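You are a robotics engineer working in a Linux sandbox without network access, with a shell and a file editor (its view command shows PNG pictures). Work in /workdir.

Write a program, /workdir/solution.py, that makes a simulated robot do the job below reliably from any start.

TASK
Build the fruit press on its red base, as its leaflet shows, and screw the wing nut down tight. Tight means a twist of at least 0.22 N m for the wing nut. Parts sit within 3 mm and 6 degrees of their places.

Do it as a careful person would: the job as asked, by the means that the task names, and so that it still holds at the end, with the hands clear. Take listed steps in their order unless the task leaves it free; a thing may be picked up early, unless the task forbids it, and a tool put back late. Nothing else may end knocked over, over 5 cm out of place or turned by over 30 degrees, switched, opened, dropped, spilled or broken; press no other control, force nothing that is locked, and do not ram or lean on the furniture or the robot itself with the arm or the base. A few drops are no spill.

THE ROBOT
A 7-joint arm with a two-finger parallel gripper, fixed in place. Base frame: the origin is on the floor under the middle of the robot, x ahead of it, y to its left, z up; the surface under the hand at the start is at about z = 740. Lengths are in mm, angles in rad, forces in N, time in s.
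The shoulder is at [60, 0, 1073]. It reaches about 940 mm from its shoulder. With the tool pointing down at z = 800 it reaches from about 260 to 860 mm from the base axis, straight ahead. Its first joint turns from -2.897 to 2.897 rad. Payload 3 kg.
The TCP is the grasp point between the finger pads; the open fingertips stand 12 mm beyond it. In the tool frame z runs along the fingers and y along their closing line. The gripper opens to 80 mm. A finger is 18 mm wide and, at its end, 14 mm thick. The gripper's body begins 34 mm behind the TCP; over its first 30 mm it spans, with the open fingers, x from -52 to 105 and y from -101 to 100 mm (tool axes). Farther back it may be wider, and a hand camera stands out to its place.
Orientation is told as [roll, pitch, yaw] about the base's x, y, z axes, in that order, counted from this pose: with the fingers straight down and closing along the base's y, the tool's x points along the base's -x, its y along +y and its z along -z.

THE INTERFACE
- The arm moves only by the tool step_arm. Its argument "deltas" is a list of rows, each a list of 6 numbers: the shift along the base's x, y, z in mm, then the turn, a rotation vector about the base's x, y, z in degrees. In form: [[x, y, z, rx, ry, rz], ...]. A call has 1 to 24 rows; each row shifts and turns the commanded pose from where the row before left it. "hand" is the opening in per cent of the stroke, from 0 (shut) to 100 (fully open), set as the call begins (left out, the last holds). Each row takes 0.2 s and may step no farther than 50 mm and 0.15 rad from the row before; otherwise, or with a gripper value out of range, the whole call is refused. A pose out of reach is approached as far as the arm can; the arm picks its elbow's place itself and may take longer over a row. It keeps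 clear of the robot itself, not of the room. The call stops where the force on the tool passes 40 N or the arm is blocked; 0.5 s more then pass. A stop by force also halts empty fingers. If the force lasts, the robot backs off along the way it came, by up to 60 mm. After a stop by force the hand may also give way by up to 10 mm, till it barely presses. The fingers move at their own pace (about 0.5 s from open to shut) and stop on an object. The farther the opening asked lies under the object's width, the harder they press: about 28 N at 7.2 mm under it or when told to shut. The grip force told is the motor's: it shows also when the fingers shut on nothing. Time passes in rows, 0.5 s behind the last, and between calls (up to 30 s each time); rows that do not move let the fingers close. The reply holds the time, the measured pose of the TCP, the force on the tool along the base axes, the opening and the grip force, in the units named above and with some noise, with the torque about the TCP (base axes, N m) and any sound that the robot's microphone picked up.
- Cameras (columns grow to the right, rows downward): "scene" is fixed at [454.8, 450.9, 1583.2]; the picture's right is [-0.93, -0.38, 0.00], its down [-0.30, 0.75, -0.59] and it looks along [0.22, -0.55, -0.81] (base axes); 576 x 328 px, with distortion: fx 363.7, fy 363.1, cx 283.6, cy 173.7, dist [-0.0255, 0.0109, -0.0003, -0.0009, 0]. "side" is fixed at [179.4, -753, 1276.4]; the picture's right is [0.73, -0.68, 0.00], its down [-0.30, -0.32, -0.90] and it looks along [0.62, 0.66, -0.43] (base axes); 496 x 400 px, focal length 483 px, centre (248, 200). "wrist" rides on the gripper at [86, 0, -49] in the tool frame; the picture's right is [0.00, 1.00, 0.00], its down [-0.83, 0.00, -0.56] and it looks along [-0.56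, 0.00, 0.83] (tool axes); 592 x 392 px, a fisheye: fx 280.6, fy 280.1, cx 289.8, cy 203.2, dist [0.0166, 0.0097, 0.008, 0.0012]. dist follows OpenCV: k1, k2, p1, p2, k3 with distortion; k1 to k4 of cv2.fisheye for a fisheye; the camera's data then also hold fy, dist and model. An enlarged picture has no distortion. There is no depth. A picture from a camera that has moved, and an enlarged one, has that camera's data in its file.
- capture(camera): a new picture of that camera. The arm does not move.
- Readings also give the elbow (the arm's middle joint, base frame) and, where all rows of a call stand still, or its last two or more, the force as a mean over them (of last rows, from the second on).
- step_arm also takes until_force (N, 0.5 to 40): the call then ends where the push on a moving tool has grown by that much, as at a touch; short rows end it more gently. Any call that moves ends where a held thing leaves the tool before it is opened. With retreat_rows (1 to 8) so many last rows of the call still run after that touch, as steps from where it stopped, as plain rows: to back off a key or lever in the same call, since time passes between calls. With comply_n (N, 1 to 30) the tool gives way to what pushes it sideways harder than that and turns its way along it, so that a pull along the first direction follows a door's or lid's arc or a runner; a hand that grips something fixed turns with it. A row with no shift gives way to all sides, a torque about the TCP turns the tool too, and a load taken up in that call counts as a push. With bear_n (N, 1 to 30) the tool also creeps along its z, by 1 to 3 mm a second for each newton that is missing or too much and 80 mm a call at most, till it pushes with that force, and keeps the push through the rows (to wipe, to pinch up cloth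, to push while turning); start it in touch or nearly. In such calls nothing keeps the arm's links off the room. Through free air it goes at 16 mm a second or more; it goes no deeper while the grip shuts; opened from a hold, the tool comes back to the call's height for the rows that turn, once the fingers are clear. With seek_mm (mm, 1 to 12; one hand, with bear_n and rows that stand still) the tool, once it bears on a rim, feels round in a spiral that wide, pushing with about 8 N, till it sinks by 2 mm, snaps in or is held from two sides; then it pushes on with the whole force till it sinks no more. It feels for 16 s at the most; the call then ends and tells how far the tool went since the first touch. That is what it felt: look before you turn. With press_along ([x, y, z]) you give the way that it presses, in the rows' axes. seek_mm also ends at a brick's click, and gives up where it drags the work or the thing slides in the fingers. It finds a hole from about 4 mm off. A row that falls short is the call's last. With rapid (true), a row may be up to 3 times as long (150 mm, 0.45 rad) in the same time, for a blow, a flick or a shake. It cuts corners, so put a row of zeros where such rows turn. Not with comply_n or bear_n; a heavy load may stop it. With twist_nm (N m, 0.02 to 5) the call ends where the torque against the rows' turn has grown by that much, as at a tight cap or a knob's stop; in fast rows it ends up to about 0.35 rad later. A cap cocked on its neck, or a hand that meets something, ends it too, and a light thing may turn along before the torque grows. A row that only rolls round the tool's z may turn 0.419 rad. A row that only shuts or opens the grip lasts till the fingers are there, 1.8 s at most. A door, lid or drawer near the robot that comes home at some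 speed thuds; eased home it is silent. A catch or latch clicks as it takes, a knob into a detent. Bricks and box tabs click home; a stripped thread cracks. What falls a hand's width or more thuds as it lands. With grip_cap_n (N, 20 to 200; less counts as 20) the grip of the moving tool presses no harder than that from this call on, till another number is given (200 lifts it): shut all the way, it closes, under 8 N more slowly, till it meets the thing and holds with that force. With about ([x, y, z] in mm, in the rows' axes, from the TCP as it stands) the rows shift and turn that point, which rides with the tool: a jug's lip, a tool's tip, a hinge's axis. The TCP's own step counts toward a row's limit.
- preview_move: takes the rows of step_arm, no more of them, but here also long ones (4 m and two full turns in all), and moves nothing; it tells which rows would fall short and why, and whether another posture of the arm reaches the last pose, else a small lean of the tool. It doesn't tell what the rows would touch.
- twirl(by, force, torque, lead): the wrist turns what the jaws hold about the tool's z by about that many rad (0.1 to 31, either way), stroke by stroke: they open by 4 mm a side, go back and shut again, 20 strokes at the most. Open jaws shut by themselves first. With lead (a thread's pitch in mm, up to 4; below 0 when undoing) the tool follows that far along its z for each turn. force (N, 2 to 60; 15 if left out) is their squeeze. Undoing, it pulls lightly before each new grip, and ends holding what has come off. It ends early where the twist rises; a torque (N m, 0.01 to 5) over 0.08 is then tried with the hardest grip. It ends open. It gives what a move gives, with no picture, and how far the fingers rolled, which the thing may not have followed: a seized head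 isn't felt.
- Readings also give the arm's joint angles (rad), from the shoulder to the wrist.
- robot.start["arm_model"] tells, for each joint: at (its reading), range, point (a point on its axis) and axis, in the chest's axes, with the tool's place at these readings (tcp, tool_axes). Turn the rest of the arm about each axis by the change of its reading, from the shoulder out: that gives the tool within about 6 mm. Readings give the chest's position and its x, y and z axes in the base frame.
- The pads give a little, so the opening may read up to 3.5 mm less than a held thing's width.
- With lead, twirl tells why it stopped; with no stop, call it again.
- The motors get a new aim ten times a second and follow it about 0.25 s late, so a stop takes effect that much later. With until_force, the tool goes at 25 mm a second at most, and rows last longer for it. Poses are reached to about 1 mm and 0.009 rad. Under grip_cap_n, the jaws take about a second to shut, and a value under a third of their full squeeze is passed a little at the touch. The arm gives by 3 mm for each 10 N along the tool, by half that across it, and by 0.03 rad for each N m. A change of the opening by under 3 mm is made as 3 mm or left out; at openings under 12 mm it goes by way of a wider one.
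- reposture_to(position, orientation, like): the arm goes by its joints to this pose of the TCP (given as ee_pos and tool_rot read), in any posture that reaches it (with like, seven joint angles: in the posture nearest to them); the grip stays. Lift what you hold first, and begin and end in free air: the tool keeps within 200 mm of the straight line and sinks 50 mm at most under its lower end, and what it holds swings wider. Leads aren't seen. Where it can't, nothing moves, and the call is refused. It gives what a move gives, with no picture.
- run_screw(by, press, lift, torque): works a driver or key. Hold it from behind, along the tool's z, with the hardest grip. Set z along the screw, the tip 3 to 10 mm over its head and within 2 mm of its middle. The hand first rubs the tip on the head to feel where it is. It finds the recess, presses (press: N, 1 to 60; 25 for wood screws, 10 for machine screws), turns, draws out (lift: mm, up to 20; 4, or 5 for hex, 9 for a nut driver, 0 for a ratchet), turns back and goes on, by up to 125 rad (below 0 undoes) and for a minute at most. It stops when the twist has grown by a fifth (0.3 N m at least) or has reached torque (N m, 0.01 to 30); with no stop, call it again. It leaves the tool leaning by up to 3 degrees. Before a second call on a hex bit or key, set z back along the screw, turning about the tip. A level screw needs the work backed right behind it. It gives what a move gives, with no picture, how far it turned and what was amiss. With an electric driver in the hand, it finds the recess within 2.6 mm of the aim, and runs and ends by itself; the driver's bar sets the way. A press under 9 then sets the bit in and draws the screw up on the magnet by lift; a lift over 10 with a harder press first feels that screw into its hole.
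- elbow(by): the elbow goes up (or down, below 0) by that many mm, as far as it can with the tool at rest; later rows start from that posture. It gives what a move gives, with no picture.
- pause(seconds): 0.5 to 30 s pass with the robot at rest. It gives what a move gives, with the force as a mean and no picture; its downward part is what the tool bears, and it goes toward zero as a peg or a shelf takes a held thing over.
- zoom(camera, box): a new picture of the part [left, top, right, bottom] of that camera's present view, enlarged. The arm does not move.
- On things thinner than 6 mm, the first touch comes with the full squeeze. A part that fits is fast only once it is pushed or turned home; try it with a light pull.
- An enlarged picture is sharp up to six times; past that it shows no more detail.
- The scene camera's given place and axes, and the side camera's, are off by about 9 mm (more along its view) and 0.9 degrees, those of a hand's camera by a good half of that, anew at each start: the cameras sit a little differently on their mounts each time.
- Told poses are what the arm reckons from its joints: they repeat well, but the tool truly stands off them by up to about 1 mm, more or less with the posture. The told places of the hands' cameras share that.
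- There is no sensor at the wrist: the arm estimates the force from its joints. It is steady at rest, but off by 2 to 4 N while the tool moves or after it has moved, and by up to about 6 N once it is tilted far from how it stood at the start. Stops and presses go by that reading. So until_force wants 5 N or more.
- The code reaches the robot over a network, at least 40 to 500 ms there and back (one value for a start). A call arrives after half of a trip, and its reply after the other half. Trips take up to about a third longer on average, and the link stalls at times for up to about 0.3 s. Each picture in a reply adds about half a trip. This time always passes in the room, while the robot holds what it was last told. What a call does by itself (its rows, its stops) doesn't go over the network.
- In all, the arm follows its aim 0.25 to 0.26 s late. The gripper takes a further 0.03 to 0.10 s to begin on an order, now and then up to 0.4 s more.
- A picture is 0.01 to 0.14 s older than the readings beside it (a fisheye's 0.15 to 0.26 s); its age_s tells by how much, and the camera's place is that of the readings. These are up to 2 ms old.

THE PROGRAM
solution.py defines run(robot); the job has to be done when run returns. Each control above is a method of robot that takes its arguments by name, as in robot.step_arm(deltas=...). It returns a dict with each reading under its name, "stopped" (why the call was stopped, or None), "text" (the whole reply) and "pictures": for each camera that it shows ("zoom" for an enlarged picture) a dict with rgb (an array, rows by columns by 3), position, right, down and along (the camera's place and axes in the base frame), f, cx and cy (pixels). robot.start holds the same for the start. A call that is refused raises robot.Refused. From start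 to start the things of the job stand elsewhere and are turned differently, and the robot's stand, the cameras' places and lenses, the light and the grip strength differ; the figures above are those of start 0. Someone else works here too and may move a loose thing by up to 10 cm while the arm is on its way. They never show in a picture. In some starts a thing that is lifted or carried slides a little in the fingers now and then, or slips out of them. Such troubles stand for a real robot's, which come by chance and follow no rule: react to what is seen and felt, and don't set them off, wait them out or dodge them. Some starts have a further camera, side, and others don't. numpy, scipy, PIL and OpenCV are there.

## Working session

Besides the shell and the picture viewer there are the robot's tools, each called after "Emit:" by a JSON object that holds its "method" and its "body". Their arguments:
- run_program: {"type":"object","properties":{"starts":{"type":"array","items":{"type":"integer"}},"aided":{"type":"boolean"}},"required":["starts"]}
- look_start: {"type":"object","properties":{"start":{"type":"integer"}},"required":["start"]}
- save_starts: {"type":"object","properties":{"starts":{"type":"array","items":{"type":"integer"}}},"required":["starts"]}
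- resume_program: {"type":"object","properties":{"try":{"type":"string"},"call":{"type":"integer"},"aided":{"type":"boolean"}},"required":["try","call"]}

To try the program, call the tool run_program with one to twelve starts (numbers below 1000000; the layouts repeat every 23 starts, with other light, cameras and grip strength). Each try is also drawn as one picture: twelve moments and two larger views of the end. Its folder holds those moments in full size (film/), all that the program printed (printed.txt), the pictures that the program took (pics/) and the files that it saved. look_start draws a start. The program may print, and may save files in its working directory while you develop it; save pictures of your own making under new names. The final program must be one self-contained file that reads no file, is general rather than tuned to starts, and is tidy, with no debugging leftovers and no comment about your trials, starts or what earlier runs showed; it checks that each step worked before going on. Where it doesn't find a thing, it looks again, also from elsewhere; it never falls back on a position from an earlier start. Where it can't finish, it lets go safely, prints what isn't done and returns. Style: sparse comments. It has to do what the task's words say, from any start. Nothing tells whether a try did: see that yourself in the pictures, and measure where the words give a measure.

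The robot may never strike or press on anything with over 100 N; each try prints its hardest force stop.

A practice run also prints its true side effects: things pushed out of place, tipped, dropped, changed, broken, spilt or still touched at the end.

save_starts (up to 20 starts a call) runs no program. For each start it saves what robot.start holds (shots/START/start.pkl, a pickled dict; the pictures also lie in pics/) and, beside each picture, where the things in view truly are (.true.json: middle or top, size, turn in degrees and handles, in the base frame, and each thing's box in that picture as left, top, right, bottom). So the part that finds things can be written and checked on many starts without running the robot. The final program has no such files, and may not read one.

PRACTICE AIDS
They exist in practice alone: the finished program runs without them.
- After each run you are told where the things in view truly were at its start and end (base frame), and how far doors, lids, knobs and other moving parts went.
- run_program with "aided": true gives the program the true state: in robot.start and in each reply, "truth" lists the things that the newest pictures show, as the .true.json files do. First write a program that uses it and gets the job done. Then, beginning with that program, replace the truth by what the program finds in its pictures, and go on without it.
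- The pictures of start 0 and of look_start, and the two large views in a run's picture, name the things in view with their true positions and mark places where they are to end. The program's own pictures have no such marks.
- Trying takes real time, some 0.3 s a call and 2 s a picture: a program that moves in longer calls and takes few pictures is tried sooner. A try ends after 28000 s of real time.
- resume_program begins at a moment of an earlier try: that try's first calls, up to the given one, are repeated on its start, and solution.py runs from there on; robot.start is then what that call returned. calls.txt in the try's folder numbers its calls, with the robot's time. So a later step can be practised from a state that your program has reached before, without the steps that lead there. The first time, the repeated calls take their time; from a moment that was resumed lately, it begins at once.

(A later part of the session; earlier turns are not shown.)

```bash
cd /workdir && cat src/f_job*
```

```text
# ---------------------------------------------------------------- the job

PITCHES = 0., -.1, .1, -.2, .2, -.3, .3, -.45, .45, -.6, .6, .7, .8, .95, 1.1
LEAD, THREAD_START, TIGHT = 1.75 / (2 * np.pi), 139., .6
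ROUND_ABOUT = [(0, 0)] + [tuple(r * heading(a)[:2]) for r in (1.6, 3.2) for a in np.arange(6) * 1.05 + r]


def fits_at_once(hold):
    """Whether a ring held so can go straight over the spindle."""
    return hold.kind is not STAVE and -.25 < hold.pitch < .85 and not hold.by_wing


def resting_tilt(hold):
    """The tilt in which the hand can set the held part down: upright if it can, else on its side, else None."""
    for tilt in (0., -np.sign(hold.pitch) * np.pi / 2)[:1 if hold.kind in (STRAINER, NUT) else 2]:
        pitch = hold.pitch + tilt
        if abs(pitch) < 1.02 and (hold.kind is STAVE and tilt or hold.hang(pitch) > sag(pitch) - 1.5):
            return tilt


class Press:
    def __init__(self, robot):
        self.arm = Arm(robot)
        self.bench = Bench(self.arm)
        self.hold = self.lost = self.hemmed_in = None
        self.failed_grips, self.failed_spots = [], []
        self.nut_aside, self.tight = np.zeros(3), False

    def build(self):
        tries = Counter()
        load_state(self)  #dbg
        while not self.tight:
            task = self.to_do()[0]
            tries[task] += 1
            if tries[task] > 40:
                raise GiveUp(f'{task} failed again and again')
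            save_state(self)  #dbg
            try:
                self.next_step()
            except (Missed, self.arm.robot.Refused) as why:
                tries[task] += 2
                print(f'{task}: {why}; trying again')
                dbg('MISSED', task, why)  #dbg

    def to_do(self):
        names = [kind.name + f' {ORDER[:i + 1].count(kind)}' * (len(kind.seats) > 1) for i, kind in enumerate(ORDER)]
        first = ['finding the parts'] if self.bench.rack is None else []
        return first + names[len(self.bench.placed):] + ['tightening the wing nut']

    def next_step(self):
        arm, bench = self.arm, self.bench
        if self.hold:
            arm.grip(0)
            if not self.holds():
                self.hold, self.lost = None, (self.hold.kind, arm.p)
        arm.rise(bench.table + CLEAR)
        if not self.hold:
            bench.unwind()
        if bench.rack is None:
            arm.rise(bench.table + 330)
            bench.find_base()
            bench.survey()
        elif self.hold:
            self.set_down()
        elif self.lost:
            self.find_again(*self.lost)
        elif len(bench.placed) == len(ORDER):
            self.tighten()
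        elif bench.placed or not self.clear_base():
            kind = ORDER[len(bench.placed)]
            if len(bench.at_hand(kind)) < bench.wanted(kind):
                self.lost = kind, bench.base.p
            elif kind is STAVE:
                self.fit_stave()
            else:
                self.fit_ring(kind)

    def clear_base(self):
        """Moves a ring away that the basket would hem in; tells whether there was one."""
        bench = self.bench
        basket = [(*bench.base.p[:2], HOOP.radius, bench.table + HOOP.seats[0] + HOOP.height)]
        for part in bench.loose:
            if part.kind not in (STAVE, STRAINER) and apart(part.p, bench.base.p) < 190:
                gone = [part] + [other for other in bench.loose if ORDER.index(other.kind) < ORDER.index(part.kind)]
                later = self.plan_grip(part, np.vstack([bench.posts(skip=gone), basket]))
                if not (later and fits_at_once(later[0]) and later[-1] > 4) and self.take([part], insist=not later):
                    return True
        return False

    def find_again(self, kind, where):
        """Finds a lost part; it may have fallen into its seat."""
        bench = self.bench
        seats = bench.seats(kind)
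        if kind in RINGS and kind is not NUT and apart(where, bench.base.p) < 60 and self.sits(seats[0]):
            part = seats[0]
        else:
            part = bench.search(kind, where)
        dbg('found', kind.name, part.p, part.yaw, part.tilt, part.spin, part.score)  #dbg
        slack = 16 if kind is NUT else 3.5
        for seat in seats:
            if apart(part.p, seat.p) < 7 and abs(part.p[2] - seat.p[2]) < slack and part.tilt < .15:
                bench.placed.append(seat)
                break
        else:
            bench.loose.append(part)
        self.lost = None

    def lose(self, part):
        self.bench.loose.remove(part)
        self.lost = part.kind, part.p

    def look_again(self, part):
        self.lose(part)
        self.bench.leeway = min(self.bench.leeway + 8, 24)
        raise Missed('there is no way to grip it')

    def withdraw(self):
        """Sets down whatever the hand still holds and lifts it clear."""
        arm = self.arm
        try:
            if self.hold:
                self.set_down()
        except (GiveUp, Missed):
            if self.holds():
                arm.go(level(arm.p, self.bench.table + sag(arm.angles[1])), until_force=7)
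                arm.grip(arm.opening + 8)
        arm.rise(self.bench.table + 260)

    # ------------------------------------------------------------ in the hand

    def holds(self):
        return -3.5 < self.arm.opening - self.hold.width < 2

    def inspect(self):
        """Measures how the part now sits in the fingers."""
        arm, hold = self.arm, self.hold
        if not self.holds():
            raise Missed('it is no longer in the fingers')
        middle = hold.part(arm.p, arm.angles).middle
        seen, share = hold.measured(arm.view(middle, max(hold.kind.radius + 18, hold.kind.height * .7)))
        dbg('held', hold.kind.name, seen.offset - hold.offset, '%.1f deg %.2f' % (57.3 * (seen.pitch - hold.pitch), share))  #dbg
        if share > .5:
            self.hold = seen
        return self.hold

    def release(self, by):
        arm = self.arm
        if not self.holds():
            raise Missed('it is no longer in the fingers')
        arm.grip(arm.opening + by)
        self.hold, self.lost = None, (self.hold.kind, arm.p)
        arm.shift(UP * 16, pace=8)
        arm.rise(self.bench.table + CLEAR)
        self.lost = None

    def set_down(self):
        """Sets the held part on a bare piece of table, to be taken anew from there."""
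        arm, bench, tilt = self.arm, self.bench, resting_tilt(self.hold) or 0.
        for p, angles in islice(bench.free_spots(self.hold, tilt, self.failed_spots), 80):
            beyond = p - UP * 10, np.multiply(angles, [1, 1.08, 1])
            if arm.could_go(bench.way(p, angles, self.hold) + [(p, angles), beyond]):
                break
        else:
            raise GiveUp('there is no free place to set a part down')
        dbg('set down', p, np.round(angles, 2), tilt)  #dbg
        self.failed_spots.append(p)
        bench.travel(p + UP * 45, angles, hold=self.hold)
        hold = self.hold if self.hold.kind is STAVE and abs(self.hold.pitch) > .5 else self.inspect()
        angles = angles[0], hold.pitch + tilt, 0.
        p[2] = bench.table + max(hold.hang(angles[1]) - .3, sag(angles[1]) - .5)
        arm.go(p + UP * 30, angles)
        if not arm.go(p, pace=3, until_force=7) and arm.p[2] > p[2] + (14 if arm.reply['stopped'] else 2):
            raise Missed('it could not be set down there')
        self.failed_spots.clear()
        part = hold.part(level(arm.p, bench.table + hold.hang(angles[1])), angles)
        dbg('down at', arm.p[2] - p[2], part.p)  #dbg
        self.release(8)
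        bench.loose.append(part if tilt else Part(part.kind, level(part.p, bench.table), part.yaw + part.spin, 1.))

    def insert(self, seat, yaw, mouth, hover, enough):
        """Lowers the held part through the height mouth, as near to its seat as the hand gets, and lets go."""
        arm, bench, mouth = self.arm, self.bench, level(seat.p, self.bench.table + mouth)
        bench.travel(self.hold.tcp(mouth + UP * hover, yaw), (yaw, self.hold.pitch, 0), hold=self.hold)
        for asides in ROUND_ABOUT[:1], ROUND_ABOUT[:7], ROUND_ABOUT:
            before, hold = self.hold, self.inspect()
            angles, top = (yaw, hold.pitch, 0), hold.tcp(mouth + UP * 4, yaw)
            arm.go(top + UP * (hover - 4), angles)
            if abs(hold.pitch - before.pitch) > .06:
                continue
            if not arm.go(top + UP * 6, until_force=10):
                break
            home = hold.tcp(seat.p + UP * (2 if seat.kind is STAVE else .5), yaw)
            depth = top[2] - bench.lowest(home, angles, hold.width + 4.5, bench.posts())
            if depth < min(4 + enough, 5.5):
                break
            if arm.feel_in(top, depth, min(4 + enough, depth - 1), asides):
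                dbg('release', arm.p, '%.1f of %.1f' % (top[2] - 4 - arm.p[2], depth - 4))  #dbg
                if seat.kind is STAVE:
                    arm.shift(UP * .8)
                self.release(4.5)
                return
            arm.go(top + UP * (hover - 4))
        raise Missed('it does not go into its place')

    def sits(self, seat):
        """Whether a part shows in that seat, from here or from other sides."""
        kind, yaw = seat.kind, self.arm.angles[0]
        top = seat.p + UP * kind.height
        for swing in 0, 1.2, -1.2:
            if kind is STAVE and not swing:
                view = self.arm.view(top - UP * 10, 30)
            else:
                view = self.bench.look(top, kind.radius + 20, TIP + 130 - kind.seats[0], yaw + swing, .3)
            axes = turn(seat.yaw + np.pi * (np.cos(self.arm.angles[0] - seat.yaw) < 0))
            score = view.agreement(placed(kind.shape, seat.p + slab((-2, 2), (-2, 2), (0, 0), .4), axes)).max()
            dbg('seat', kind.name, round(score, 2))  #dbg
            if score > (.6 if kind is STAVE else .42):
                return True
        return False

    def check(self, seat):
        if not self.sits(seat):
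            self.lost = seat.kind, seat.p
            raise Missed('it does not show in its place')
        self.bench.placed.append(seat)

    # ------------------------------------------------------------ taking a part in any pose

    def grips(self, part):
        """The ways to hold the part: cost, hold, the part's pose as the hand meets it, and the hand's pitch."""
        kind = part.kind
        ends = [part, part.flipped()] if kind.two_way else [part]
        yaws = yaws_like(part.yaw, np.pi / (36 if kind is NUT else 12), part.p)
        for end, yaw, height in product(ends, yaws, kind.grip_heights):
            pose, righted = end.met_from(yaw, height)
            skew = abs(pose.spin) * (kind is NUT) + 10 * abs(wrapped(pose.spin, np.pi / 2)) * (kind is STAVE)
            if righted > .3 or kind is NUT and .45 < skew < 1.43 or kind is STAVE and part.tilt < .4 and skew > 4:
                continue
            aheads = (0,) if kind is STAVE else (0, -5, 5, -24, 24) if kind is NUT and skew < .05 else (0, -5, 5)
            for pitch, ahead, aside in product(PITCHES, aheads, (-HOOP_WALL, HOOP_WALL) if kind is HOOP else (0,)):
                upright = wrapped(pitch - pose.tilt, 2 * np.pi)
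                inverted = abs(upright) > 1.8
                if kind is STAVE and (kind.height - height) * np.cos(upright) > 24 or kind.two_way and inverted:
                    continue
                up = height + dip(upright) - 12
                hold = Hold(kind, -np.array([ahead, aside, kind.height - up if inverted else up]), upright, pose.spin)
                tilt = resting_tilt(hold)
                if fits_at_once(hold) or tilt is not None:
                    detour = 0 if fits_at_once(hold) else 30 if tilt else 8
                    cost = 14 * abs(pitch) + 2 * skew + 40 * righted + 1.5 * min(abs(ahead), 8) + detour
                    yield cost + strain(part.p, yaw), hold, pose, pitch

    def plan_grip(self, part, posts=None):
        """The hold, the TCP's place, the hand's angles, the opening and the room of the best grip, or None."""
        bench, kind = self.bench, part.kind
        posts, best, least = bench.posts(skip=[part]) if posts is None else posts, None, np.inf
        for cost, hold, pose, pitch in sorted(self.grips(part), key=lambda grip: grip[0]):
            p, angles = hold.tcp(pose.p, pose.yaw, pose.tilt), (pose.yaw, pitch, 0.)
            cost += 3 * max(stretch(p, angles), 0) + cramp(p, angles)
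            if cost >= least or not (reachable(p, angles, 10) and reachable(level(p, bench.table + CLEAR), angles)):
                continue
            outward = np.abs(bench.local(hand_points(p, angles, 0)[:len(BODY)])[:, 1]).max()
            failures = sum(np.abs((np.r_[p, angles] - old) / [15, 15, 15, .4, .2, 1]).max() < 1
                           for old in self.failed_grips)
            for play in 16, 8:
                opening = min(hold.width + play, 80)
                raised = level(p, bench.lowest(p, angles, opening, posts, 1.5))
                if raised[2] - p[2] > 2.5 + (dip(pitch) * abs(np.sin(pose.tilt)) if kind is STAVE else 0):
                    continue
                room = bench.room(raised, angles, opening, posts)
                total = cost + 20 * failures + max(outward - 480, 0) / 15 + max(9 - room, 0) + (16 - play) / 8
                if room > 1.4 and total < least and self.arm.could_go(bench.way(raised, angles) + [(raised, angles)]):
                    held = replace(hold, offset=(pose.p - raised) @ turn(pose.yaw, pose.tilt))
                    best, least = (held, raised, angles, opening, room), total
        if best: dbg('grip', kind.name, round(least, 1), best[0].offset, round(best[0].pitch, 2), *(np.round(v, 2) for v in best[1:]))  #dbg
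        return best

    def take(self, parts, insist=True):
        """Picks up one of the parts or, if none has a grip, makes room for one; tells whether it did either."""
        for part in parts:
            if grip := self.plan_grip(part):
                self.fetch(part, *grip)
                return True
        return insist and any(self.drag_clear(part) or self.make_room(part) for part in parts)

    def in_the_way(self, part):
        """The other parts that keep the hand from gripping this one, or else from sliding it."""
        bench = self.bench
        movable = bench.loose + [other for other in bench.placed if other.kind is part.kind is STAVE]
        posts = bench.posts(skip=movable)
        if grip := self.plan_grip(part, posts):
            poses = [grip[1:4]]
        else:
            poses = [(p + shift * step, angles, 0)
                     for p, angles, shift in islice(self.drags(part, posts), 1) for step in (0, .5, 1)]
        return [other for other in movable
                if other is not part and any(bench.room(*pose, np.array(other.posts())) < 1.4 for pose in poses)]

    def make_room(self, part):
        """Picks up a part that is in the way of this one; tells whether there was one."""
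        bench = self.bench
< truncated lines 302-328 >
        """The ways to slide the part into the open, the best first: the TCP's start, the angles and the shift."""
        bench, points, steps = self.bench, part.edges[::2, :3], np.linspace(0, 1, 8)

        def gain(shift):
            gap = [np.maximum(*gaps(points + shift * step, posts)).min() for step in steps]
            snag = min(gap[0], 2) - min(*gap, 2)
            opened = bench.openness(points + shift, posts) - bench.openness(points, posts)
            return opened - 2 * snag - np.linalg.norm(shift) / 25

        lengths = (25, 50, 80, 120) if points[:, 2].min() < bench.table + 8 else (30,)
        shifts = [heading(part.yaw + angle) * length for angle in np.arange(24) * np.pi / 12 for length in lengths]
        shifts = sorted((shift for shift in shifts if gain(shift) > 2), key=gain, reverse=True)
        touches = self.touches(part, posts) if shifts and (part.kind is not STAVE or part.tilt > 1) else []
        for shift, (p, angles) in product(shifts, touches):
            if all(self.can_slide(p + shift * step, angles, posts) for step in steps[::-1]):
                yield p, angles, shift

    def drag_clear(self, part):
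        """Slides a hemmed-in part away under the shut fingers; tells whether there was a way."""
        arm, bench = self.arm, self.bench
        for p, angles, shift in islice(self.drags(part, bench.posts(skip=[part])), 30):
            if arm.could_go(bench.way(p, angles) + [(p, angles), (p + shift, angles)]):
                dbg('drag', part.kind.name, part.middle, p, np.round(angles, 2), shift)  #dbg
                bench.travel(p + UP * 30, angles, 0, until_force=10)
                self.lose(part)
                arm.go(p - UP * 6, pace=3, until_force=6)
                if arm.p[2] > p[2] + 15:
                    raise Missed('the hand touched something on its way down')
                arm.shift(shift, pace=4, bear_n=8, press_along=[0, 0, -1])
                self.lost = part.kind, part.middle + shift
                if apart(part.middle, bench.rack.p) < 170:
                    arm.rise(bench.table + CLEAR)
                    bench.follow_rack()
                return True
        return False

    def fetch(self, part, hold, p, angles, opening, room):
        arm, bench, kind = self.arm, self.bench, part.kind
        self.failed_grips.append(np.r_[p, angles])
        bench.travel(p + UP * 30, angles, opening, **(dict(until_force=10) if room < 8 else {}))
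        view = arm.view(part.middle, max(kind.radius, kind.height / 2) + 12)
        self.lose(part)
        moved = part.shift_in(view, bench.posts())
        if moved is None:
            self.failed_grips.pop()
            raise Missed('it is not where it was seen')
        part.p, p = part.p + moved, p + moved
        if bench.room(p, angles, opening, bench.posts()) < .5:
            raise Missed('it lies too close to something for this grip')
        arm.go(level(p, arm.aim[2] - 6))
        if not arm.go(p, pace=5, until_force=7):
            raise Missed('the hand touched something on its way down')
        arm.grip(0)
        spins = [replace(hold, spin=spin) for spin in (hold.spin, 0., np.pi / 2)]
        self.hold = min(spins, key=lambda hold: abs(hold.width - .5 - arm.opening))
        if not self.holds():
            self.hold = None
            arm.grip(opening)
            raise Missed('the fingers did not shut on it')
        slip = (p - arm.p) @ turn(angles[0], angles[1] - hold.pitch)
        self.hold.offset, self.lost = hold.offset + slip * [1, 0, 1], None
        self.failed_grips.pop()
        self.lift(part)

    def lift(self, part):
        """Lifts the gripped part, drawing it out from under the base's rim or spout first."""
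        self.arm.shift(UP * 3)
        low = part.edges[part.edges[:, 2] < self.bench.table + 27, :2]
        for *middle, radius, _ in self.bench.base_posts[:3] * bool(len(low)):
            nearest = min(low - middle, key=np.linalg.norm)
            way = nearest * ((radius + 2) / np.linalg.norm(nearest) - 1)
            if way @ nearest > 0:
                dbg('drawn out', way)  #dbg
                self.arm.shift(np.r_[way, 0], pace=5)
                low += way
        self.arm.shift(UP * 40, pace=14)
        self.bench.leeway = 0.

    # ------------------------------------------------------------ rings, which go over the spindle

    def fit_ring(self, kind):
        bench = self.bench
        parts = sorted(bench.at_hand(kind), key=lambda part: apart(part.p, bench.base.p))
        if not self.take(parts):
            self.look_again(parts[0])
        if self.hold and self.hold.kind is kind and fits_at_once(self.hold):
            seat = bench.seats(kind)[0]
            heights = (POCKET_FLOOR + STAVE.height, 60, -4) if kind is HOOP else (TIP, 14, 10)
            self.insert(seat, self.spindle_yaw(), *heights)
            if kind is NUT:
                bench.placed.append(seat)
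            else:
                self.check(seat)

    def spindle_yaw(self):
        bench, hold = self.bench, self.hold
        for swing in sorted(np.arange(-6, 11) * .3, key=abs):
            yaw = azimuth(bench.base.p) + swing
            high, low = (hold.tcp(bench.on_base(height), yaw) for height in (TIP + 45, 110))
            if (all(reachable(high, (yaw, hold.pitch + more, 0)) for more in (-.05, .05))
                    and bench.room(low, (yaw, hold.pitch, 0), 0, np.zeros((0, 4))) > 10):
                return yaw
        raise Missed('the spindle is out of reach with this grip')

    # ------------------------------------------------------------ staves

    def plan_stave(self):
        """The next upright stave and its pocket, with the hand's angles at both. Every other pocket is filled first."""
        bench, options = self.bench, []
        fallen = np.array([post for part in bench.loose if part.tilt for post in part.posts()]).reshape(-1, 4)
        free = [pocket for pocket in bench.seats(STAVE)
                if np.maximum(*gaps(pocket.edges[:, :3], fallen)).min(initial=9) > 1]
        filled = [part for part in bench.placed if part.kind is STAVE]
        lone = [pocket for pocket in free if all(apart(pocket.p, stave.p) > 35 for stave in filled)
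                and all(np.cos(5 * (pocket.yaw - stave.yaw)) > 0 for stave in filled[:1])]
        depth = 14 if lone else 9
        upright = [stave for stave in bench.at_hand(STAVE) if not stave.tilt]
        for stave in upright:
            mates = [other for other in upright
                     if (np.abs(np.abs((other.p - stave.p) @ stave.axes) - [0, 38, 0]) < 4).all()]
            if len(mates) > 1:
                continue
            posts = bench.posts(skip=[stave] + mates)
            for yaw, pitch in product(yaws_like(stave.yaw, np.pi, stave.p), PITCHES[:7]):
                p, angles = stave.p + UP * (STAVE.height + 12 * np.cos(pitch) - depth), (yaw, pitch, 0.)
                if not (reachable(p, angles) and reachable(level(p, bench.table + CLEAR), angles)):
                    continue
                room, hold = bench.room(p, angles, 26, posts), Hold(STAVE, stave.p - p, pitch)
                failures = sum(apart(p, old) < 10 and abs(yaw - old[3]) < .4 for old in self.failed_grips)
                for pocket in (lone or free) * bool(room > 2):
                    for turned in yaws_like(pocket.yaw, np.pi, pocket.p):
                        if reachable(hold.tcp(pocket.p + UP * 60, turned), (turned, pitch, 0)):
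                            inward = np.cos(turned - pocket.yaw) > 0
                            cost = (10 * abs(pitch) + 3 * inward + 40 * max(-pitch if inward else pitch, 0)
                                    + strain(p, yaw) + strain(pocket.p, turned) / 2 + apart(p, bench.base.p) / 15
                                    + 20 * failures - min(room, 6) - 10 * (not mates))
                            options.append((cost, stave, mates, angles, hold, pocket, turned))
        for _, stave, mates, angles, hold, pocket, turned in sorted(options, key=lambda option: option[0])[:40]:
            poses = (hold.tcp(stave.p, angles[0]), angles), (hold.tcp(pocket.p, turned), (turned, hold.pitch, 0.))
            if all(self.arm.could_go(bench.way(*pose, hold) + [pose]) for pose in poses):
                dbg('stave', stave.p, np.round(angles, 2), 'pocket', round(pocket.yaw, 2), round(turned, 2))  #dbg
                return stave, mates, angles, hold, pocket, turned

    def fit_stave(self):
        """Fits a stave; one that has fallen over, or can't be taken by its top, is first stood on the table."""
        bench, plan = self.bench, self.plan_stave()
        awkward = [stave for stave in bench.at_hand(STAVE) if stave.tilt or stave is self.hemmed_in or not plan]
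        if self.take(awkward, insist=not plan or any(apart(stave.middle, bench.base.p) < 150 for stave in awkward)):
            return
        if not plan:
            self.look_again(awkward[0])
        stave, mates, angles, hold, pocket, yaw = plan
        self.take_stave(stave, mates, angles, hold)
        self.insert(pocket, yaw, RIM, 70, 2.5)
        self.check(pocket)

    def take_stave(self, stave, mates, angles, hold):
        """Takes a stave by its narrow sides; the gap to the next one in the rack is only 2 mm wider than a finger."""
        arm, bench, yaw = self.arm, self.bench, angles[0]
        depth = STAVE.height + hold.offset[2] + dip(hold.pitch)
        self.failed_grips.append(np.r_[stave.p, angles])
        bench.travel(hold.tcp(stave.p + UP * 38, yaw), angles, opening=26)
        view = arm.view(stave.p + UP * 72, 32)
        fits = [fit([view], lambda x, _: placed(STAVE_TOP, level(x, stave.p[2]), turn(x[2])),
                    [*(stave.p + turn(yaw) @ [0, aside, 0])[:2], yaw], [2, 2, .03]) for aside in (0, -1.5, 1.5)]
        x, share = max(fits, key=lambda result: result[1])
        dbg('last look', (level(x, stave.p[2]) - stave.p) @ turn(yaw), round(share, 2))  #dbg
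        if share < .5:
            if not bench.follow_rack():
                self.lose(stave)
            raise Missed('it is not where it was seen')
        stave.p = level(x, stave.p[2])
        away = -np.sign((mates[0].p - stave.p) @ turn(yaw)[:, 1]) if mates else 0
        asides = [(0, away * (arm.opening / 2 - 11.85) + more) for more in (0, .8, -.8, 1.6, -1.6)]
        if not arm.feel_in(hold.tcp(stave.p + UP * (depth + 4), yaw), depth + 4, depth + 1, asides):
            raise Missed('the fingers do not go down beside it')
        arm.grip(0)
        self.hold = replace(hold, offset=(stave.p - arm.p) @ turn(yaw) * [1, 0, 1])
        if not self.holds():
            self.hold = None
            arm.grip(26)
            self.lose(stave)
            raise Missed('the fingers did not shut on it')
        bench.loose.remove(stave)
        self.failed_grips.pop()
        arm.shift(UP * 24, pace=8)

    # ------------------------------------------------------------ the wing nut

    def nut_in(self, view):
        """The nut's foot height over the table and its wings' direction as the view shows them, or None."""
        across = level(view.axes[:, 0], 0)
        flanks = [line(across * y + 2 * UP, across * y + 20 * UP, 6) for y in (-12.5, 12.5)]
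        hub = np.vstack([circle(11.6, 22), circle(12.5, 21)] + flanks)

        def model(x, _):
            foot = self.bench.on_base(x[0]) + across * x[2]
            return np.vstack([placed(hub, foot), facing(placed(WINGS, foot, turn(x[1])), view.eye, np.logical_xor)])

        starts, shifts = slab((138, 138), (0, np.pi), (0, 0), .04), slab((-11, 11), (0, 0), (-1.5, 1.5), .5)
        scores = np.array([view.agreement(placed(model(x, view), shifts @ [UP, 0 * UP, across])) for x in starts])
        i, j = np.unravel_index(scores.argmax(), scores.shape)
        x, share = fit([view], model, starts[i] + shifts[j], [2, .1, 1], (1, .7, .7))
        dbg('nut', x[0], (x[1] - self.arm.angles[0] + 1.57) % np.pi - 1.57, round(scores.max(), 2), round(share, 2))  #dbg
        return x[:2] if scores.max() > .4 and share > .3 else None

    def see_nut(self, height):
        """Looks at the nut on the spindle, from other sides if need be."""
        arm, bench = self.arm, self.bench
        arm.go(bench.on_base(height + 50))
        for yaw in arm.aim[3], azimuth(arm.p) - .6, azimuth(arm.p) + 1:
            arm.shift(0, angles=(yaw, 0, 0))
            if (seen := self.nut_in(arm.view(bench.on_base(height + 16), 40))) is not None:
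                return seen
        self.lost = NUT, bench.placed.pop().p
        raise Missed('the nut does not show on the spindle')

    def stroke(self, height, wings):
        """Grips the nut's hub and turns as far as the wrist goes; tells whether the nut came tight."""
        arm, bench = self.arm, self.bench
        grip = bench.on_base(height + 16) + self.nut_aside
        last = azimuth(grip) + YAW_RANGE[1] - .25
        yaw = last - (last - wings) % np.pi
        sweep = yaw - azimuth(grip) - YAW_RANGE[0] - .35
        arm.go(level(grip, arm.p[2]), (yaw, 0, 0))
        arm.go(grip, pace=12, until_force=10)

        def wind(by, **options):
            arm.shift(-UP * LEAD * by, angles=arm.aim[3:] - [by, 0, 0], twist=.25, **options)

        try:
            arm.grip(0)
            if not -3.5 < arm.opening - NUT.width < 2:
                raise Missed('the fingers did not shut on the hub')
            across = heading(yaw + np.pi / 2)
            self.nut_aside = np.clip(self.nut_aside + across * ((arm.p - grip) @ across), -2, 2)
            loose = min(sweep, (height - NUT.seats[0] - 1) / LEAD)
            if loose > 0:
                wind(loose, **(dict(bear_n=5) if height > THREAD_START else dict(twist_nm=.6)))
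            for _ in range(int((sweep - yaw + arm.angles[0]) / .1)):
                wind(.1)
                if arm.reply['wrist_torque'][2] > TIGHT:
                    arm.shift(0, rows=3)
                    dbg('  rest', arm.reply['wrist_torque'])  #dbg
                    if arm.reply['wrist_torque'][2] > TIGHT:
                        return True
            return False
        finally:
            arm.grip(72)

    def tighten(self):
        self.bench.travel(self.bench.on_base(CLEAR + 5), (self.arm.angles[0], 0, 0), opening=72)
        height, wings = self.see_nut(THREAD_START + 1)
        for _ in range(24):
            tight = self.stroke(height, wings)
            height, wings = self.see_nut(height)
            if tight:
                if height > NUT.seats[0] + 3:
                    raise GiveUp('the wing nut binds above the collar')
                self.tight = True
                return
        raise GiveUp('the wing nut does not come tight')


def run(robot):
    press = Press(robot)
    try:
        press.build()
        print('The press is built and its wing nut is tight.')
    except Exception as why:
        dbg(__import__('traceback').format_exc())  #dbg
        print(f'Stopped: {why}. Not done: ' + ', '.join(press.to_do()))
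    press.withdraw()
```

```bash
cd /workdir && sed -n 298,332p src/f_job.py; cat src/d_arm.py
```

```text
    def make_room(self, part):
        """Picks up a part that is in the way of this one; tells whether there was one."""
        bench = self.bench
        for other in self.in_the_way(part):
            if grip := self.plan_grip(other):
                dbg('make room', other.kind.name, other.p)  #dbg
                if other in bench.placed:
                    bench.placed.remove(other)
                    bench.loose.append(other)
                self.hemmed_in = part
                self.fetch(other, *grip)
                return True
        return False

    def can_slide(self, p, angles, posts):
        return reachable(p, angles, 8) and self.bench.room(p, angles, 0, posts) > 1.5

    def touches(self, part, posts):
        """The poses of the hand that put the shut fingertips on top of the part, the best first."""
        bench, options = self.bench, []
        for point in placed(part.kind.face[1::3, :3], part.p, part.axes) + 4 * UP:
            for yaw, pitch in product(yaws_like(part.yaw, np.pi / 8, point), PITCHES[:13:2] + PITCHES[3:11:2]):
                angles = yaw, pitch, 0.
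                p = point - tool_axes(angles) @ [-9 * np.sign(pitch), 0, 12]
                if p[2] > bench.table + sag(pitch) and self.can_slide(p, angles, posts):
                    cost = 10 * abs(pitch) + strain(p, yaw) + cramp(p, angles) + apart(point, part.middle) / 6
                    options.append((cost, p, angles))
        return [pose for _, *pose in sorted(options, key=lambda option: option[0])]

    def drags(self, part, posts):
        """The ways to slide the part into the open, the best first: the TCP's start, the angles and the shift."""
        bench, points, steps = self.bench, part.edges[::2, :3], np.linspace(0, 1, 8)

        def gain(shift):
# ---------------------------------------------------------------- the arm

class Arm:
    """p and angles are measured; aim is the commanded pose, round which they scatter from call to call."""

    def __init__(self, robot):
        self.robot = robot
        self.mount, self.cramped = np.zeros(6), False
        self.read(robot.start)
        self.aim = np.r_[self.p, self.angles]
        picture = robot.capture(camera='wrist')['pictures']['wrist']
        self.lens = picture['f'], np.array([picture['cx'], picture['cy']]), picture['rgb'].shape[1::-1]

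    def read(self, reply):
        self.reply = reply
        self.p = np.array(reply['ee_pos'], float)
        self.opening = reply['opening']
        roll, pitch, yaw = reply['tool_rot']
        near = azimuth(self.p) - reply['joint angles'][6]
        self.angles = np.array([near + (yaw - near + np.pi) % (2 * np.pi) - np.pi, pitch, roll])

    def go(self, p, angles=None, opening=None, pace=45., twist=.14, rows=1, **options):
        """Moves straight to the pose, by at most pace mm and twist rad a row; tells whether it got there."""
        goal = np.r_[p, self.aim[3:] if angles is None else angles]
        way = goal - self.aim
        count = max(rows, int(max(np.linalg.norm(way[:3]) / pace, (abs(way[3]) + np.hypot(*way[4:])) / twist)) + 1)
        poses = np.linspace(self.aim, goal, count + 1)
        if opening is not None:
            options['hand'] = float(np.clip(opening / .8, 0, 100))
        for i in range(0, count, 24):
            piece = poses[i:i + 25]
            self.read(self.robot.step_arm(deltas=deltas(piece), **options))
            note(self, deltas(piece), options)  #dbg
            off = np.r_[self.p, self.angles] - piece[-1]
            short = 'short by' in self.reply['text']
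            arrived = not (short or self.reply['stopped'])
            self.cramped |= short and 'at its end' in self.reply['text']
            mere_scatter = arrived and np.linalg.norm(off[:3]) < 1.3 and 'bear_n' not in options
            self.aim = piece[-1] + off * (.2 if mere_scatter else 1)
            if 'left the tool' in self.reply['text']:
                raise Missed('it slipped out of the fingers')
            if not (arrived or short or options.keys() & {'until_force', 'twist_nm', 'bear_n'}):
                raise Missed('the hand ran into something')
            if not arrived:
                return False
        return True

    def go_or_return(self, p, angles, slack, **options):
        start = self.aim
        if not self.go(p, angles, **options) and np.linalg.norm(self.p - p) > slack:
            self.go(start[:3], start[3:])
            raise Missed('the hand was held up on its way')

    def reposture(self, p, angles):
        yaw = float(angles[0])
        joints = [yaw, -.2, 0, 2.1, 0, 1.25, 0]
        self.read(self.robot.reposture_to(position=p.tolist(), orientation=[0, 0, yaw], like=joints))
        self.aim, self.cramped = np.r_[self.p, self.angles], False
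        dbg('repostured', self.aim, self.reply['joint angles'])  #dbg

    def could_go(self, stops):
        """Whether the arm's joints can follow a way through these poses."""
        corners = [self.aim] + [np.r_[stop] for stop in stops]
        poses = [self.aim] + [pose for a, b in zip(corners, corners[1:]) for pose in np.linspace(a, b, 4)[1:]]
        text = self.robot.preview_move(deltas=deltas(poses))['text']
        if 'short' in text: dbg('preview', text[text.find('(row'):][:70])  #dbg
        return 'fall short' not in text

    def shift(self, way, **options):
        return self.go(self.aim[:3] + way, **options)

    def rise(self, z, **options):
        return self.p[2] > z - 1 or self.go(level(self.aim, z), **options)

    def feel_in(self, top, depth, enough, asides):
        """Lowers the TCP from top by depth; where it touches before it has sunk enough, tries again a little aside."""
        for aside in asides:
            start = top + turn(self.aim[3]) @ np.r_[aside, 0]
            self.go(start)
            if self.go(start - UP * depth, pace=3, until_force=7) or self.p[2] < top[2] - enough:
                return True
            dbg('touched %.1f of %.1f' % (top[2] - self.p[2], depth), np.array(aside))  #dbg
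            self.go(start)
        return False

    def grip(self, opening):
        self.shift(0, opening=opening, rows=2)

    def view(self, target, radius):
        """An enlarged wrist picture of the ball of that radius round target."""
        self.shift(0)
        f, middle, size = self.lens
        axes = tool_axes(self.angles)
        q = (target - self.p - axes @ CAMERA_AT) @ axes @ CAMERA_AXES
        side = np.hypot(q[0], q[1]) + 1e-9
        half = np.clip(f * np.arctan(radius / np.linalg.norm(q)), 50, 170)
        centre = np.clip(middle + f * np.arctan2(side, q[2]) * q[:2] / side, half, np.array(size) - half)
        reply = self.robot.zoom(camera='wrist', box=np.r_[centre - half, centre + half].round(2).tolist())
        keep(self, reply, target, radius)  #dbg
        return View(reply['pictures']['zoom'], self.p, self.opening, self.mount)


def deltas(poses):
    return [np.r_[b[:3] - a[:3], Rotation.from_matrix(turn(*b[3:]) @ turn(*a[3:]).T).as_rotvec(degrees=True)].tolist()
            for a, b in zip(poses, poses[1:])]


def wrist(p, angles):
    """The place and axes of the last joint but one."""
    along = tool_axes(angles)[:, 2]
    across = np.cross(along, SHOULDER - p)
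    across /= np.linalg.norm(across)
    back = np.cross(across, along)
    return p - 207 * along + 88 * back, np.array([along, back, across]).T


def stretch(p, angles):
    """How far the wrist is beyond its easy reach; the arm is straight 12 mm beyond."""
    return np.linalg.norm(wrist(p, angles)[0] - SHOULDER) - 706


def cramp(p, angles):
    """A cost for pointing the fingers above the forearm's line, where the wrist flips or comes to its end."""
    arm = wrist(p, angles)[0] - SHOULDER
    length = np.linalg.norm(arm)
    slope = .21 - np.arcsin(arm[2] / length) + np.arccos(min((length + 47600 / length) / 786, 1))
    return 40 * max(tool_axes(angles)[:, 2] @ (heading(azimuth(p)) * np.sin(slope) + UP * np.cos(slope)) + .1, 0)


def in_reach(p, angles, beyond=0):
    return -456 < stretch(p, angles) < beyond and apart(p, SHOULDER) > 230


def reachable(p, angles, beyond=0):
    return in_reach(p, angles, beyond) and YAW_RANGE[0] - .03 <= angles[0] - azimuth(p) <= YAW_RANGE[1] + .03


def strain(p, yaw):
    """A cost for the wrist's twist; it grows fast near the ends of its range."""
    twist = yaw - azimuth(p)
    return .4 * abs(twist) + 20 * max(abs(twist - np.mean(YAW_RANGE)) - 2.55, 0)


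BODY = np.vstack([slab((-19, 19), (-101, 101), (-34, -34)), slab((-32, 32), (-101, 101), (-52, -52)),
                  slab((-53, -30), (-14, 14), (-46.5, -46.5)), slab((75, 107), (-25, 25), (-44, -44)),
                  slab((32, 75), (-25, 25), (-58, -58)), slab((-53, 107), (-25, 25), (-85, -85), 12),
                  slab((-35, 35), (-101, 101), (-100, -100), 14)]
                 + [circle(52, z, 30)[:, :3] for z in range(-240, -119, 30)])
WRIST = np.vstack([circle(55, z, 32)[:, :3] for z in range(-50, 131, 12)])
FINGER = np.vstack([slab((-9, 9), (0, thickness), (z, z), 4.5)
                    for z, thickness in ((12, 14), (2, 15.5), (-7.5, 18), (-16, 22), (-25, 25), (-33, 28))])


def hand_points(p, angles, opening):
    """Points on the hand's body, its fingers and the wrist."""
    finger = FINGER + [0, opening / 2, 0]
    hand = np.vstack([BODY, finger, finger * [1, -1, 1]]) @ tool_axes(angles).T + p
    return np.vstack([hand, placed(WRIST, *wrist(p, angles))])


def dip(pitch):
    """How far the lowest corner of the fingertips hangs under the TCP."""
    return 12 * abs(np.cos(pitch)) + 9 * abs(np.sin(pitch))


def sag(pitch):
    """How high over a flat top the TCP has to stay."""
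    return max(dip(pitch) + 1.5, 8 - (BODY @ tool_axes((0, pitch, 0))[2]).min())
```

```bash
cd /workdir && cat src/e_bench.py
```

```text
# ---------------------------------------------------------------- the bench: what lies where, and safe ways over it

class Bench:
    """The bench's own axes are those of the base, whose spout points to the front edge.

    leeway is how much of the margin before the stands the hand may use to get at a part that lies there.
    """

    def __init__(self, arm):
        self.arm = arm
        self.table, self.leeway = 740., 0.
        self.base = self.rack = None
        self.base_posts, self.loose, self.placed = [], [], []

    def on_base(self, height):
        return self.base.p + UP * height

    def local(self, p):
        return (p - self.base.p) @ self.base.axes

    def drawn_back(self, p, most):
        """p, moved toward the front edge till it is at most that far behind the base."""
        return p - heading(self.base.yaw) * max(self.local(p)[0] - most, 0)

    def in_work_area(self, p, margin=0):
        x, y, _ = self.local(p)
        return margin - 330 < x < 190 - margin and abs(y) < 545 - margin

    def at_hand(self, kind):
        return [part for part in self.loose if part.kind is kind]

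    def wanted(self, kind):
        return ORDER[len(self.placed):].count(kind)

    def seats(self, kind):
        """The places where the next part of this kind may sit."""
        if kind is not STAVE:
            return [Part(kind, self.on_base(kind.seats[-self.wanted(kind)]))]
        pockets = [Part(STAVE, self.on_base(POCKET_FLOOR) + POCKET_RADIUS * heading(angle), angle)
                   for angle in self.base.yaw + np.arange(10) * POCKET_STEP]
        return [pocket for pocket in pockets if all(apart(pocket.p, part.p) > 5 for part in self.placed)]

    def slots(self):
        return [Part(STAVE, self.rack.p + self.rack.axes @ place, self.rack.yaw) for place in RACK_PLACES]

    # ------------------------------------------------------------ keeping clear

    def posts(self, skip=(), base=True):
        """Everything known to stand on the table, as upright cylinders: x, y, radius, top."""
        parts = [part for part in [self.rack] + self.loose + self.placed if part and part not in skip]
        return np.array(self.base_posts * base + [post for part in parts for post in part.posts()]).reshape(-1, 4)

    @staticmethod
    def near_gaps(points, posts):
        low, high = points.min(0) - 20, points.max(0) + 20
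        near = ((posts[:, :2] + posts[:, 2:3] > low[:2]) & (posts[:, :2] - posts[:, 2:3] < high[:2])).all(1)
        posts = posts[near & (posts[:, 3] > low[2])]
        return gaps(points[points[:, 2] < posts[:, 3].max(initial=0) + 20], posts)

    def room(self, p, angles, opening, posts):
        """The gap, up to 20 mm, between the hand and the posts or the stands, which lean behind the base."""
        if self.base is None:
            return 20.
        points = hand_points(p, angles, opening)
        x, y, z = self.local(points).T
        stands = np.minimum(165 + .55 * z, 205 + np.maximum(190 - np.abs(y), 0)) + self.leeway
        gap = np.maximum(stands - x, z - 290).min(initial=20)
        beside, above = self.near_gaps(points, posts)
        return np.where((beside > 0) & (above > 0), np.hypot(beside, above), np.maximum(beside, above)).min(initial=gap)

    def lowest(self, p, angles, opening, posts, margin=1.2):
        """The lowest TCP height, over p or at it, that leaves the hand free."""
        beside, above = self.near_gaps(hand_points(p, angles, opening), posts)
        return max(p[2] + margin - above[beside < margin].min(initial=margin), self.table + sag(angles[1]))

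    def openness(self, points, posts):
        """How far the points lie on the whole, up to 60 mm, from the posts and from the bounds of easy reach."""
        x, y, _ = self.local(points).T
        out, posts = apart(points.T, SHOULDER), posts[posts[:, 3] > points[:, 2].min() + 3]
        margins = [gaps(points, posts)[0].min(1), 150 - x, 270 + x, 500 - np.abs(y), 810 - out, out - 270]
        return np.min(margins, 0, initial=60).mean()

    def aloft(self, p, height, turns):
        """A place high over p, drawn back till the hand can take all these angles there."""
        q = level(p, max(p[2], self.table + height))
        if self.base is not None and q[2] < self.table + 320:
            q = self.drawn_back(q, 85)
        while apart(q, SHOULDER) > 450 and not all(in_reach(q, angles) for angles in turns):
            q -= 8 * heading(azimuth(q))
        return q

    def way(self, p, angles, hold=None):
        """The stops of a way over the top of everything, from the hand to a place above p."""
        ends = [(self.arm.p, self.arm.angles), (p, np.array(angles, float))]
        mild = [np.array([a[0], np.clip(a[1], -.45, .45), 0]) for _, a in ends]
        pitches = [pitch for (_, a), b in zip(ends, mild) for pitch in np.linspace(a[1], b[1], 3)]
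        height = TIP + 20 + max(max(sag(pitch), hold.hang(pitch) if hold else 0, 22) for pitch in pitches)
        leave, come = ([(level(q, max(q[2], self.table + TIP + 15 + sag(a[1]))), a), (self.aloft(q, height, [a]), a),
                        (self.aloft(q, height, [a, *np.linspace(*mild, 12)]), b)] for (q, a), b in zip(ends, mild))
        return leave + come[::-1]

    def route(self, p, angles, opening, hold):
        """The stops on the way to the pose; none if the hand is empty and the straight way is free."""
        arm, posts = self.arm, self.posts()
        n = int(max(np.linalg.norm(p - arm.p) / 20, np.abs(angles - arm.angles).max() / .15)) + 2
        straight = zip(np.linspace(arm.p, p, n), np.linspace(arm.angles, angles, n))
        width = max(arm.opening, opening or 0)
        free = (reachable(*pose) and not cramp(*pose) and self.room(*pose, width, posts) > 12 for pose in straight)
        return [] if not hold and all(free) else self.way(p, angles, hold)

    def travel(self, p, angles, opening=None, hold=None, **last_leg):
        for stop in self.route(p, angles, opening, hold):
            if np.abs((np.r_[stop] - self.arm.aim) / [3, 3, 3, .03, .03, .03]).max() > 1:
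                self.arm.go_or_return(*stop, 10, opening=opening)
        self.arm.go_or_return(p, angles, 0, opening=opening, **last_leg)

    def unwind(self):
        """Brings the arm back to its usual posture when the elbow has wandered round or a joint has met its end."""
        arm = self.arm
        if arm.cramped or abs(arm.reply['joint angles'][0] - azimuth(arm.p)) > 1.5:
            dbg('unwind', arm.reply['joint angles'])  #dbg
            yaw = azimuth(arm.p if self.base is None else self.base.p)
            home = level(SHOULDER + 420 * heading(yaw), self.table + 400), (yaw, 0, 0)
            if arm.could_go(self.route(*home, None, None) + [home]):
                self.travel(*home)
            elif arm.could_go([upright := (level(arm.p, home[0][2]), (arm.angles[0], 0, 0))]):
                arm.go(*upright)
            else:
                return
            arm.reposture(*home)

    def free_spots(self, hold, tilt, failed):
        """Poses of the hand that set the held part down on bare table, the best first."""
        posts, pitch, options = self.posts(), hold.pitch + tilt, []
        for x, y in product(range(-190, 61, 25), range(-380, 381, 40)):
            p = self.base.p + self.base.axes @ [x, y, hold.hang(pitch)]
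            space = gaps(p, posts)[0].min()
            if apart(p, SHOULDER) > 330 and space > 75:
                for yaw in azimuth(p) + np.arange(-3, 7) * np.pi / 6:
                    angles = yaw, pitch, 0.
                    if all(reachable(p + UP * up, angles) for up in (0, TIP + 60)):
                        cost = ((apart(p, self.arm.p) + abs(apart(p, SHOULDER) - 500)) / 10 - min(space, 130)
                                + 6 * abs(yaw - azimuth(p)) + 3 * cramp(p, angles)
                                + 50 * sum(apart(p, old) < 60 for old in failed))
                        options.append((cost, p, angles))
        for _, p, angles in sorted(options, key=lambda option: option[0]):
            if self.room(p, angles, hold.width + 8, posts) > 15:
                yield p, angles

    # ------------------------------------------------------------ looking

    def look(self, target, radius, distance, yaw=None, lean=.2, aside=0., needed=True):
        """A view of target from that distance, as near to that yaw and lean from the upright as the arm can."""
        yaw = azimuth(target) if yaw is None else yaw
        posts = self.posts()
        self.unwind()
        options = product(np.arange(-8, 9) * .4, lean + np.arange(-2, 7) * .1, (0, 40, 80, -40, -80))
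        for swing, slant, back in sorted(options, key=lambda o: abs(o[0]) + 4 * abs(o[1] - lean) + abs(o[2]) / 30):
            angles = yaw + swing, SIGHT - slant, 0.
            p = target + turn(angles[0], -slant) @ [0, aside, distance + back] - tool_axes(angles) @ CAMERA_AT
            if (reachable(p, angles) and p[2] > self.table + 100 and self.room(p, angles, 80, posts) > 15
                    and self.arm.could_go(self.route(p, angles, 80, None) + [(p, angles)])):
                self.travel(p, angles, opening=80)
                return self.arm.view(target, radius)
        if needed:
            raise Missed('there is no place to look from')

    def look_about(self, target, radius, distance):
        return [view for swing, lean in ((0, .05), (-1.3, .45), (0, .6), (1.3, .45))
                if (view := self.look(target, radius, distance, azimuth(target) + swing, lean, needed=False))]

    def find_base(self):
        """Looks for the base, first where the scene camera points."""
        self.base, self.base_posts = None, []
        eye, along = (np.array(self.arm.robot.start['pictures']['scene'][key]) for key in ('position', 'along'))
        aim = eye + along * (self.table - eye[2]) / along[2]
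        around = [level(SHOULDER + r * heading(a), self.table) for r in (400, 620) for a in np.arange(-5, 6) * .4]
        for target in sorted(around, key=lambda p: apart(p, aim))[:12]:
            view = self.look(target, 230, 440, needed=False)
            for guess in BASE.spot(view, target, 240, 1) if view else []:
                if self.find_spout(guess) and self.calibrate():
                    return
                self.base, self.base_posts = None, []
        raise GiveUp('the red base was not found')

    def find_spout(self, guess):
        view = self.look(guess.p + UP * RIM, 130, 400)
        for base in BASE.spot(view, guess.p, 40, 1):
            yaws = azimuth(base.p) + wrapped(base.yaw - azimuth(base.p), POCKET_STEP) + np.arange(-3, 4) * POCKET_STEP
            axes = np.array([turn(yaw) for yaw in yaws])
            redness = view.colours(placed(line([-80, 0, 38], [-98, 0, 38], 7)[:, :3], base.p, axes))[:, 0]
            scores = view.agreement(placed(SPOUT, base.p, axes)) + np.minimum(redness, 1)
            dbg('spout', np.degrees(yaws), scores)  #dbg
            self.base = Part(BASE, base.p, yaws[scores.argmax()])
            self.base_posts = [(*base.p[:2], 15, self.table + TIP + 10)]
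        return self.base is not None

    def calibrate(self):
        """Fits the base's place and the camera's mount together to views from all round."""
        base, views, pixels = self.base, [], []
        viewpoints = ((300, 0, .2, 0), (250, 0, .3, -170), (230, -1.5, .5, 0), (200, 0, .65, 0),
                      (250, 0, .3, 170), (380, 1.2, .35, 0), (230, 1.5, .05, 0), (240, 2.8, .35, 0))
        for distance, swing, lean, aside in viewpoints:
            view = self.look(self.on_base(RIM), 85, distance, azimuth(base.p) + swing, lean, aside)
            sightings = [seen for z in range(-20, 21, 5) for seen in BASE.spot(view, base.p + UP * z, 32, 1)]
            if sightings:
                seen = max(sightings, key=lambda seen: seen.score)
                yaw = base.yaw + wrapped(seen.yaw - base.yaw, POCKET_STEP)
                x, share = fit([view], lambda x, _: placed(BASE.shape, x[:3], turn(x[3])),
                               [*seen.p, yaw], [5, 5, 10, .1])
                dbg('base', x, round(seen.score, 2), round(share, 2))  #dbg
                if share > .55:
                    views.append(view)
                    pixels.append(view.pixels(placed(BASE.shape, x[:3], turn(x[3]))[:, :3]))
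        if len(views) < 5:
            return False

        def model(x, view):
            view.remount(x[4:])
            return placed(BASE.shape, x[:3], turn(x[3]))

        def misses(x):
            return np.concatenate([view.pixels(model(x, view)[:, :3]) - u for view, u in zip(views, pixels)]).ravel()

        x = least_squares(misses, np.r_[base.p, base.yaw, np.zeros(6)], loss='soft_l1').x
        x, share = fit(views, model, x, [5, 5, 5, .1, 5, 5, 5, 1, 1, 1], (2, 1.5, 1, 1, 1))
        dbg('calibrated', x, share, len(views))  #dbg
        self.base, self.arm.mount, self.table = Part(BASE, x[:3], x[3]), x[4:], x[2]
        self.base_posts = [(*(x[:3] + turn(x[3]) @ [ahead, left, 0])[:2], radius, self.table + top)
                           for ahead, left, radius, top in BASE_POSTS]
        return True

    def areas(self, aside=0):
        """The middles of views that cover the work area."""
        columns = np.array([-360, -120, 120, 360]) + aside
        rows = (30, columns), (-200 - abs(aside), columns[::-1])
        middles = [self.base.p + self.base.axes @ [x, y, 0] for x, ys in rows for y in ys]
        return [p + heading(azimuth(p)) * max(290 - apart(p, SHOULDER), 0) for p in middles]

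    def take_stock(self, views):
        """Keeps the best sightings that can be the rings still wanted; older knowledge fills the gaps."""
        sightings = [part for (view, centre), kind in product(views, RINGS) if self.wanted(kind)
                     for part in kind.spot(view, centre, 220)
                     if apart(part.p, self.base.p) > 55 and self.in_work_area(part.p)]
        kept = []
        for parts in sightings, [part for part in self.loose if part.kind is not STAVE]:
            for part in sorted(parts, key=lambda part: (RINGS.index(part.kind), -part.score)):
                alone = all(apart(part.p, other.p) > .6 * (part.kind.radius + other.kind.radius) for other in kept)
                if alone and sum(other.kind is part.kind for other in kept) < self.wanted(part.kind):
                    kept.append(part)
        self.loose = kept + self.at_hand(STAVE)
        dbg('stock', [(p.kind.name.split()[-1], p.p[:2].round(1).tolist(), round(float(p.score), 2)) for p in kept])  #dbg

    def survey(self):
        """Looks over the work area for the rings and the rack, again from other places while some are missing."""
        for aside, swing in (0, 0), (90, .9), (-90, -.9):
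            views = [(view, centre) for centre in self.areas(aside)
                     if (view := self.look(centre, 210, 420, azimuth(centre) + swing, needed=False))]
            self.take_stock(views)
            racks = [rack for view, centre in views if self.rack is None for rack in RACK.spot(view, centre, 220)]
            for guess in sorted(racks, key=lambda rack: -rack.score)[:3]:
                if self.rack is None:
                    self.measure_rack(guess)
            if len(self.loose) == len(ORDER):
                return
        if self.rack is None:
            raise GiveUp('the rack of staves was not found')

    def measure_rack(self, guess):
        for rack in RACK.spot(self.look(guess.p + UP * 55, 125, 350), guess.p, 90, 1):
            dbg('rack', rack.p, rack.yaw, rack.score)  #dbg
            if rack.score > .5:
                self.rack = rack
                self.loose += self.slots()

    def follow_rack(self):
        """Finds the rack again, with the staves that it still holds; tells whether it had been moved."""
        rack = self.rack
        places = {stave: (stave.p - rack.p) @ rack.axes for stave, slot in product(self.at_hand(STAVE), self.slots())
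                  if apart(stave.p, slot.p) < 6 and not stave.tilt}
        tops = [placed(oblong(5, 10.5, 85, (1, 3)), place) for place in places.values()]
        kind = replace(RACK, shape=np.vstack(tops + [oblong(46, 95, 20, (14, 20))]),
                       yaws=rack.yaw + np.arange(-1.2, 1.2, .04))
        for seen in kind.spot(self.look(rack.p + UP * 40, 210, 420), rack.p, 130, 1):
            dbg('rack again', seen.p - rack.p, seen.yaw - rack.yaw, seen.score)  #dbg
            if seen.score > .5 and apart(seen.p, rack.p) + 80 * abs(seen.yaw - rack.yaw) > 3:
                for stave, place in places.items():
                    stave.p, stave.yaw = seen.p + seen.axes @ place, stave.yaw + seen.yaw - rack.yaw
                rack.p, rack.yaw = seen.p, seen.yaw
                return True
        return False

    def search(self, kind, where):
        """Looks for a lost part in any pose, first round where, then all over the work area."""
        doubtful = []
        for centre in [level(where, self.table)] + sorted(self.areas(), key=lambda centre: apart(centre, where)):
            centre = self.drawn_back(centre, 80)
            views, posts = self.look_about(centre + UP * 20, 190, 380), self.posts(base=False)
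            if len(views) < 2:
                continue
            homes = self.seats(kind) + self.slots() * (kind is STAVE)
            guesses = [replace(home, score=home.agreement(views)) for home in homes]
            guesses += kind.spot(views[0], centre, 200) if kind in RINGS else []
            guesses += kind.find(views, centre - [200, 200, 2], centre + [200, 200, TIP + 10], posts)
            tried = []
            for guess in guesses:
                if (len(tried) < 3 and guess.score > .5 and self.plausible(guess, views)
                        and all(np.linalg.norm(guess.middle - other.middle) > 25 for other in tried)):
                    tried.append(guess)
                    part = self.examine(guess)
                    if part and part.score > (.62 if kind is STAVE else .7):
                        return part
                    doubtful += [part] if part else []
        if not doubtful:
            raise GiveUp(f'the {kind.name} was not found')
        return max(doubtful, key=lambda part: part.score)

    def plausible(self, part, views):
        points = part.edges[:, :3]
        resting = np.maximum(*gaps(points, self.posts())).min() < 6 or points[:, 2].min() < self.table + 6
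        double = any(np.linalg.norm(part.middle - known.middle) < 15 and known.agreement(views) > part.agreement(views)
                     for known in self.at_hand(part.kind))
        return (self.in_work_area(part.middle) and points[:, 2].min() > self.table - 4 and resting and not double
                and part.kind.possible(views, part.p[None], part.axes[None], self.posts(base=False))[0])

    def examine(self, guess):
        """The part near the guess as close views show it, or None."""
        kind, middle = guess.kind, guess.middle
        reach = max(kind.radius, kind.height / 2) + 25
        views = self.look_about(middle, reach, 230)
        if len(views) < 2:
            return None
        low = np.maximum(middle - reach, [-np.inf, -np.inf, self.table - 2])
        guesses = [guess] + kind.find(views, low, middle + reach, self.posts(base=False))[:4]
        guesses += [] if kind.two_way else [guess.flipped() for guess in guesses[:2]]
        parts = [part for part in (guess.refined(views) for guess in guesses) if self.plausible(part, views)]
        part = max(parts, key=lambda part: part.score, default=None)
        dbg('examined', kind.name, middle, [(p.middle.round(1).tolist(), round(float(p.tilt), 2), round(float(p.score), 2)) for p in sorted(parts, key=lambda p: -p.score)[:3]])  #dbg
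        if part is None or part.score < .5:
            return None
        if part.tilt < min(.12, 2.5 / kind.radius):
            foot = part.p + (part.axes[:, 2] - UP) * kind.height
            foot = level(foot, self.table) if foot[2] < self.table + 3 else foot
            return Part(kind, foot, part.yaw + part.spin, part.score)
        return part
```

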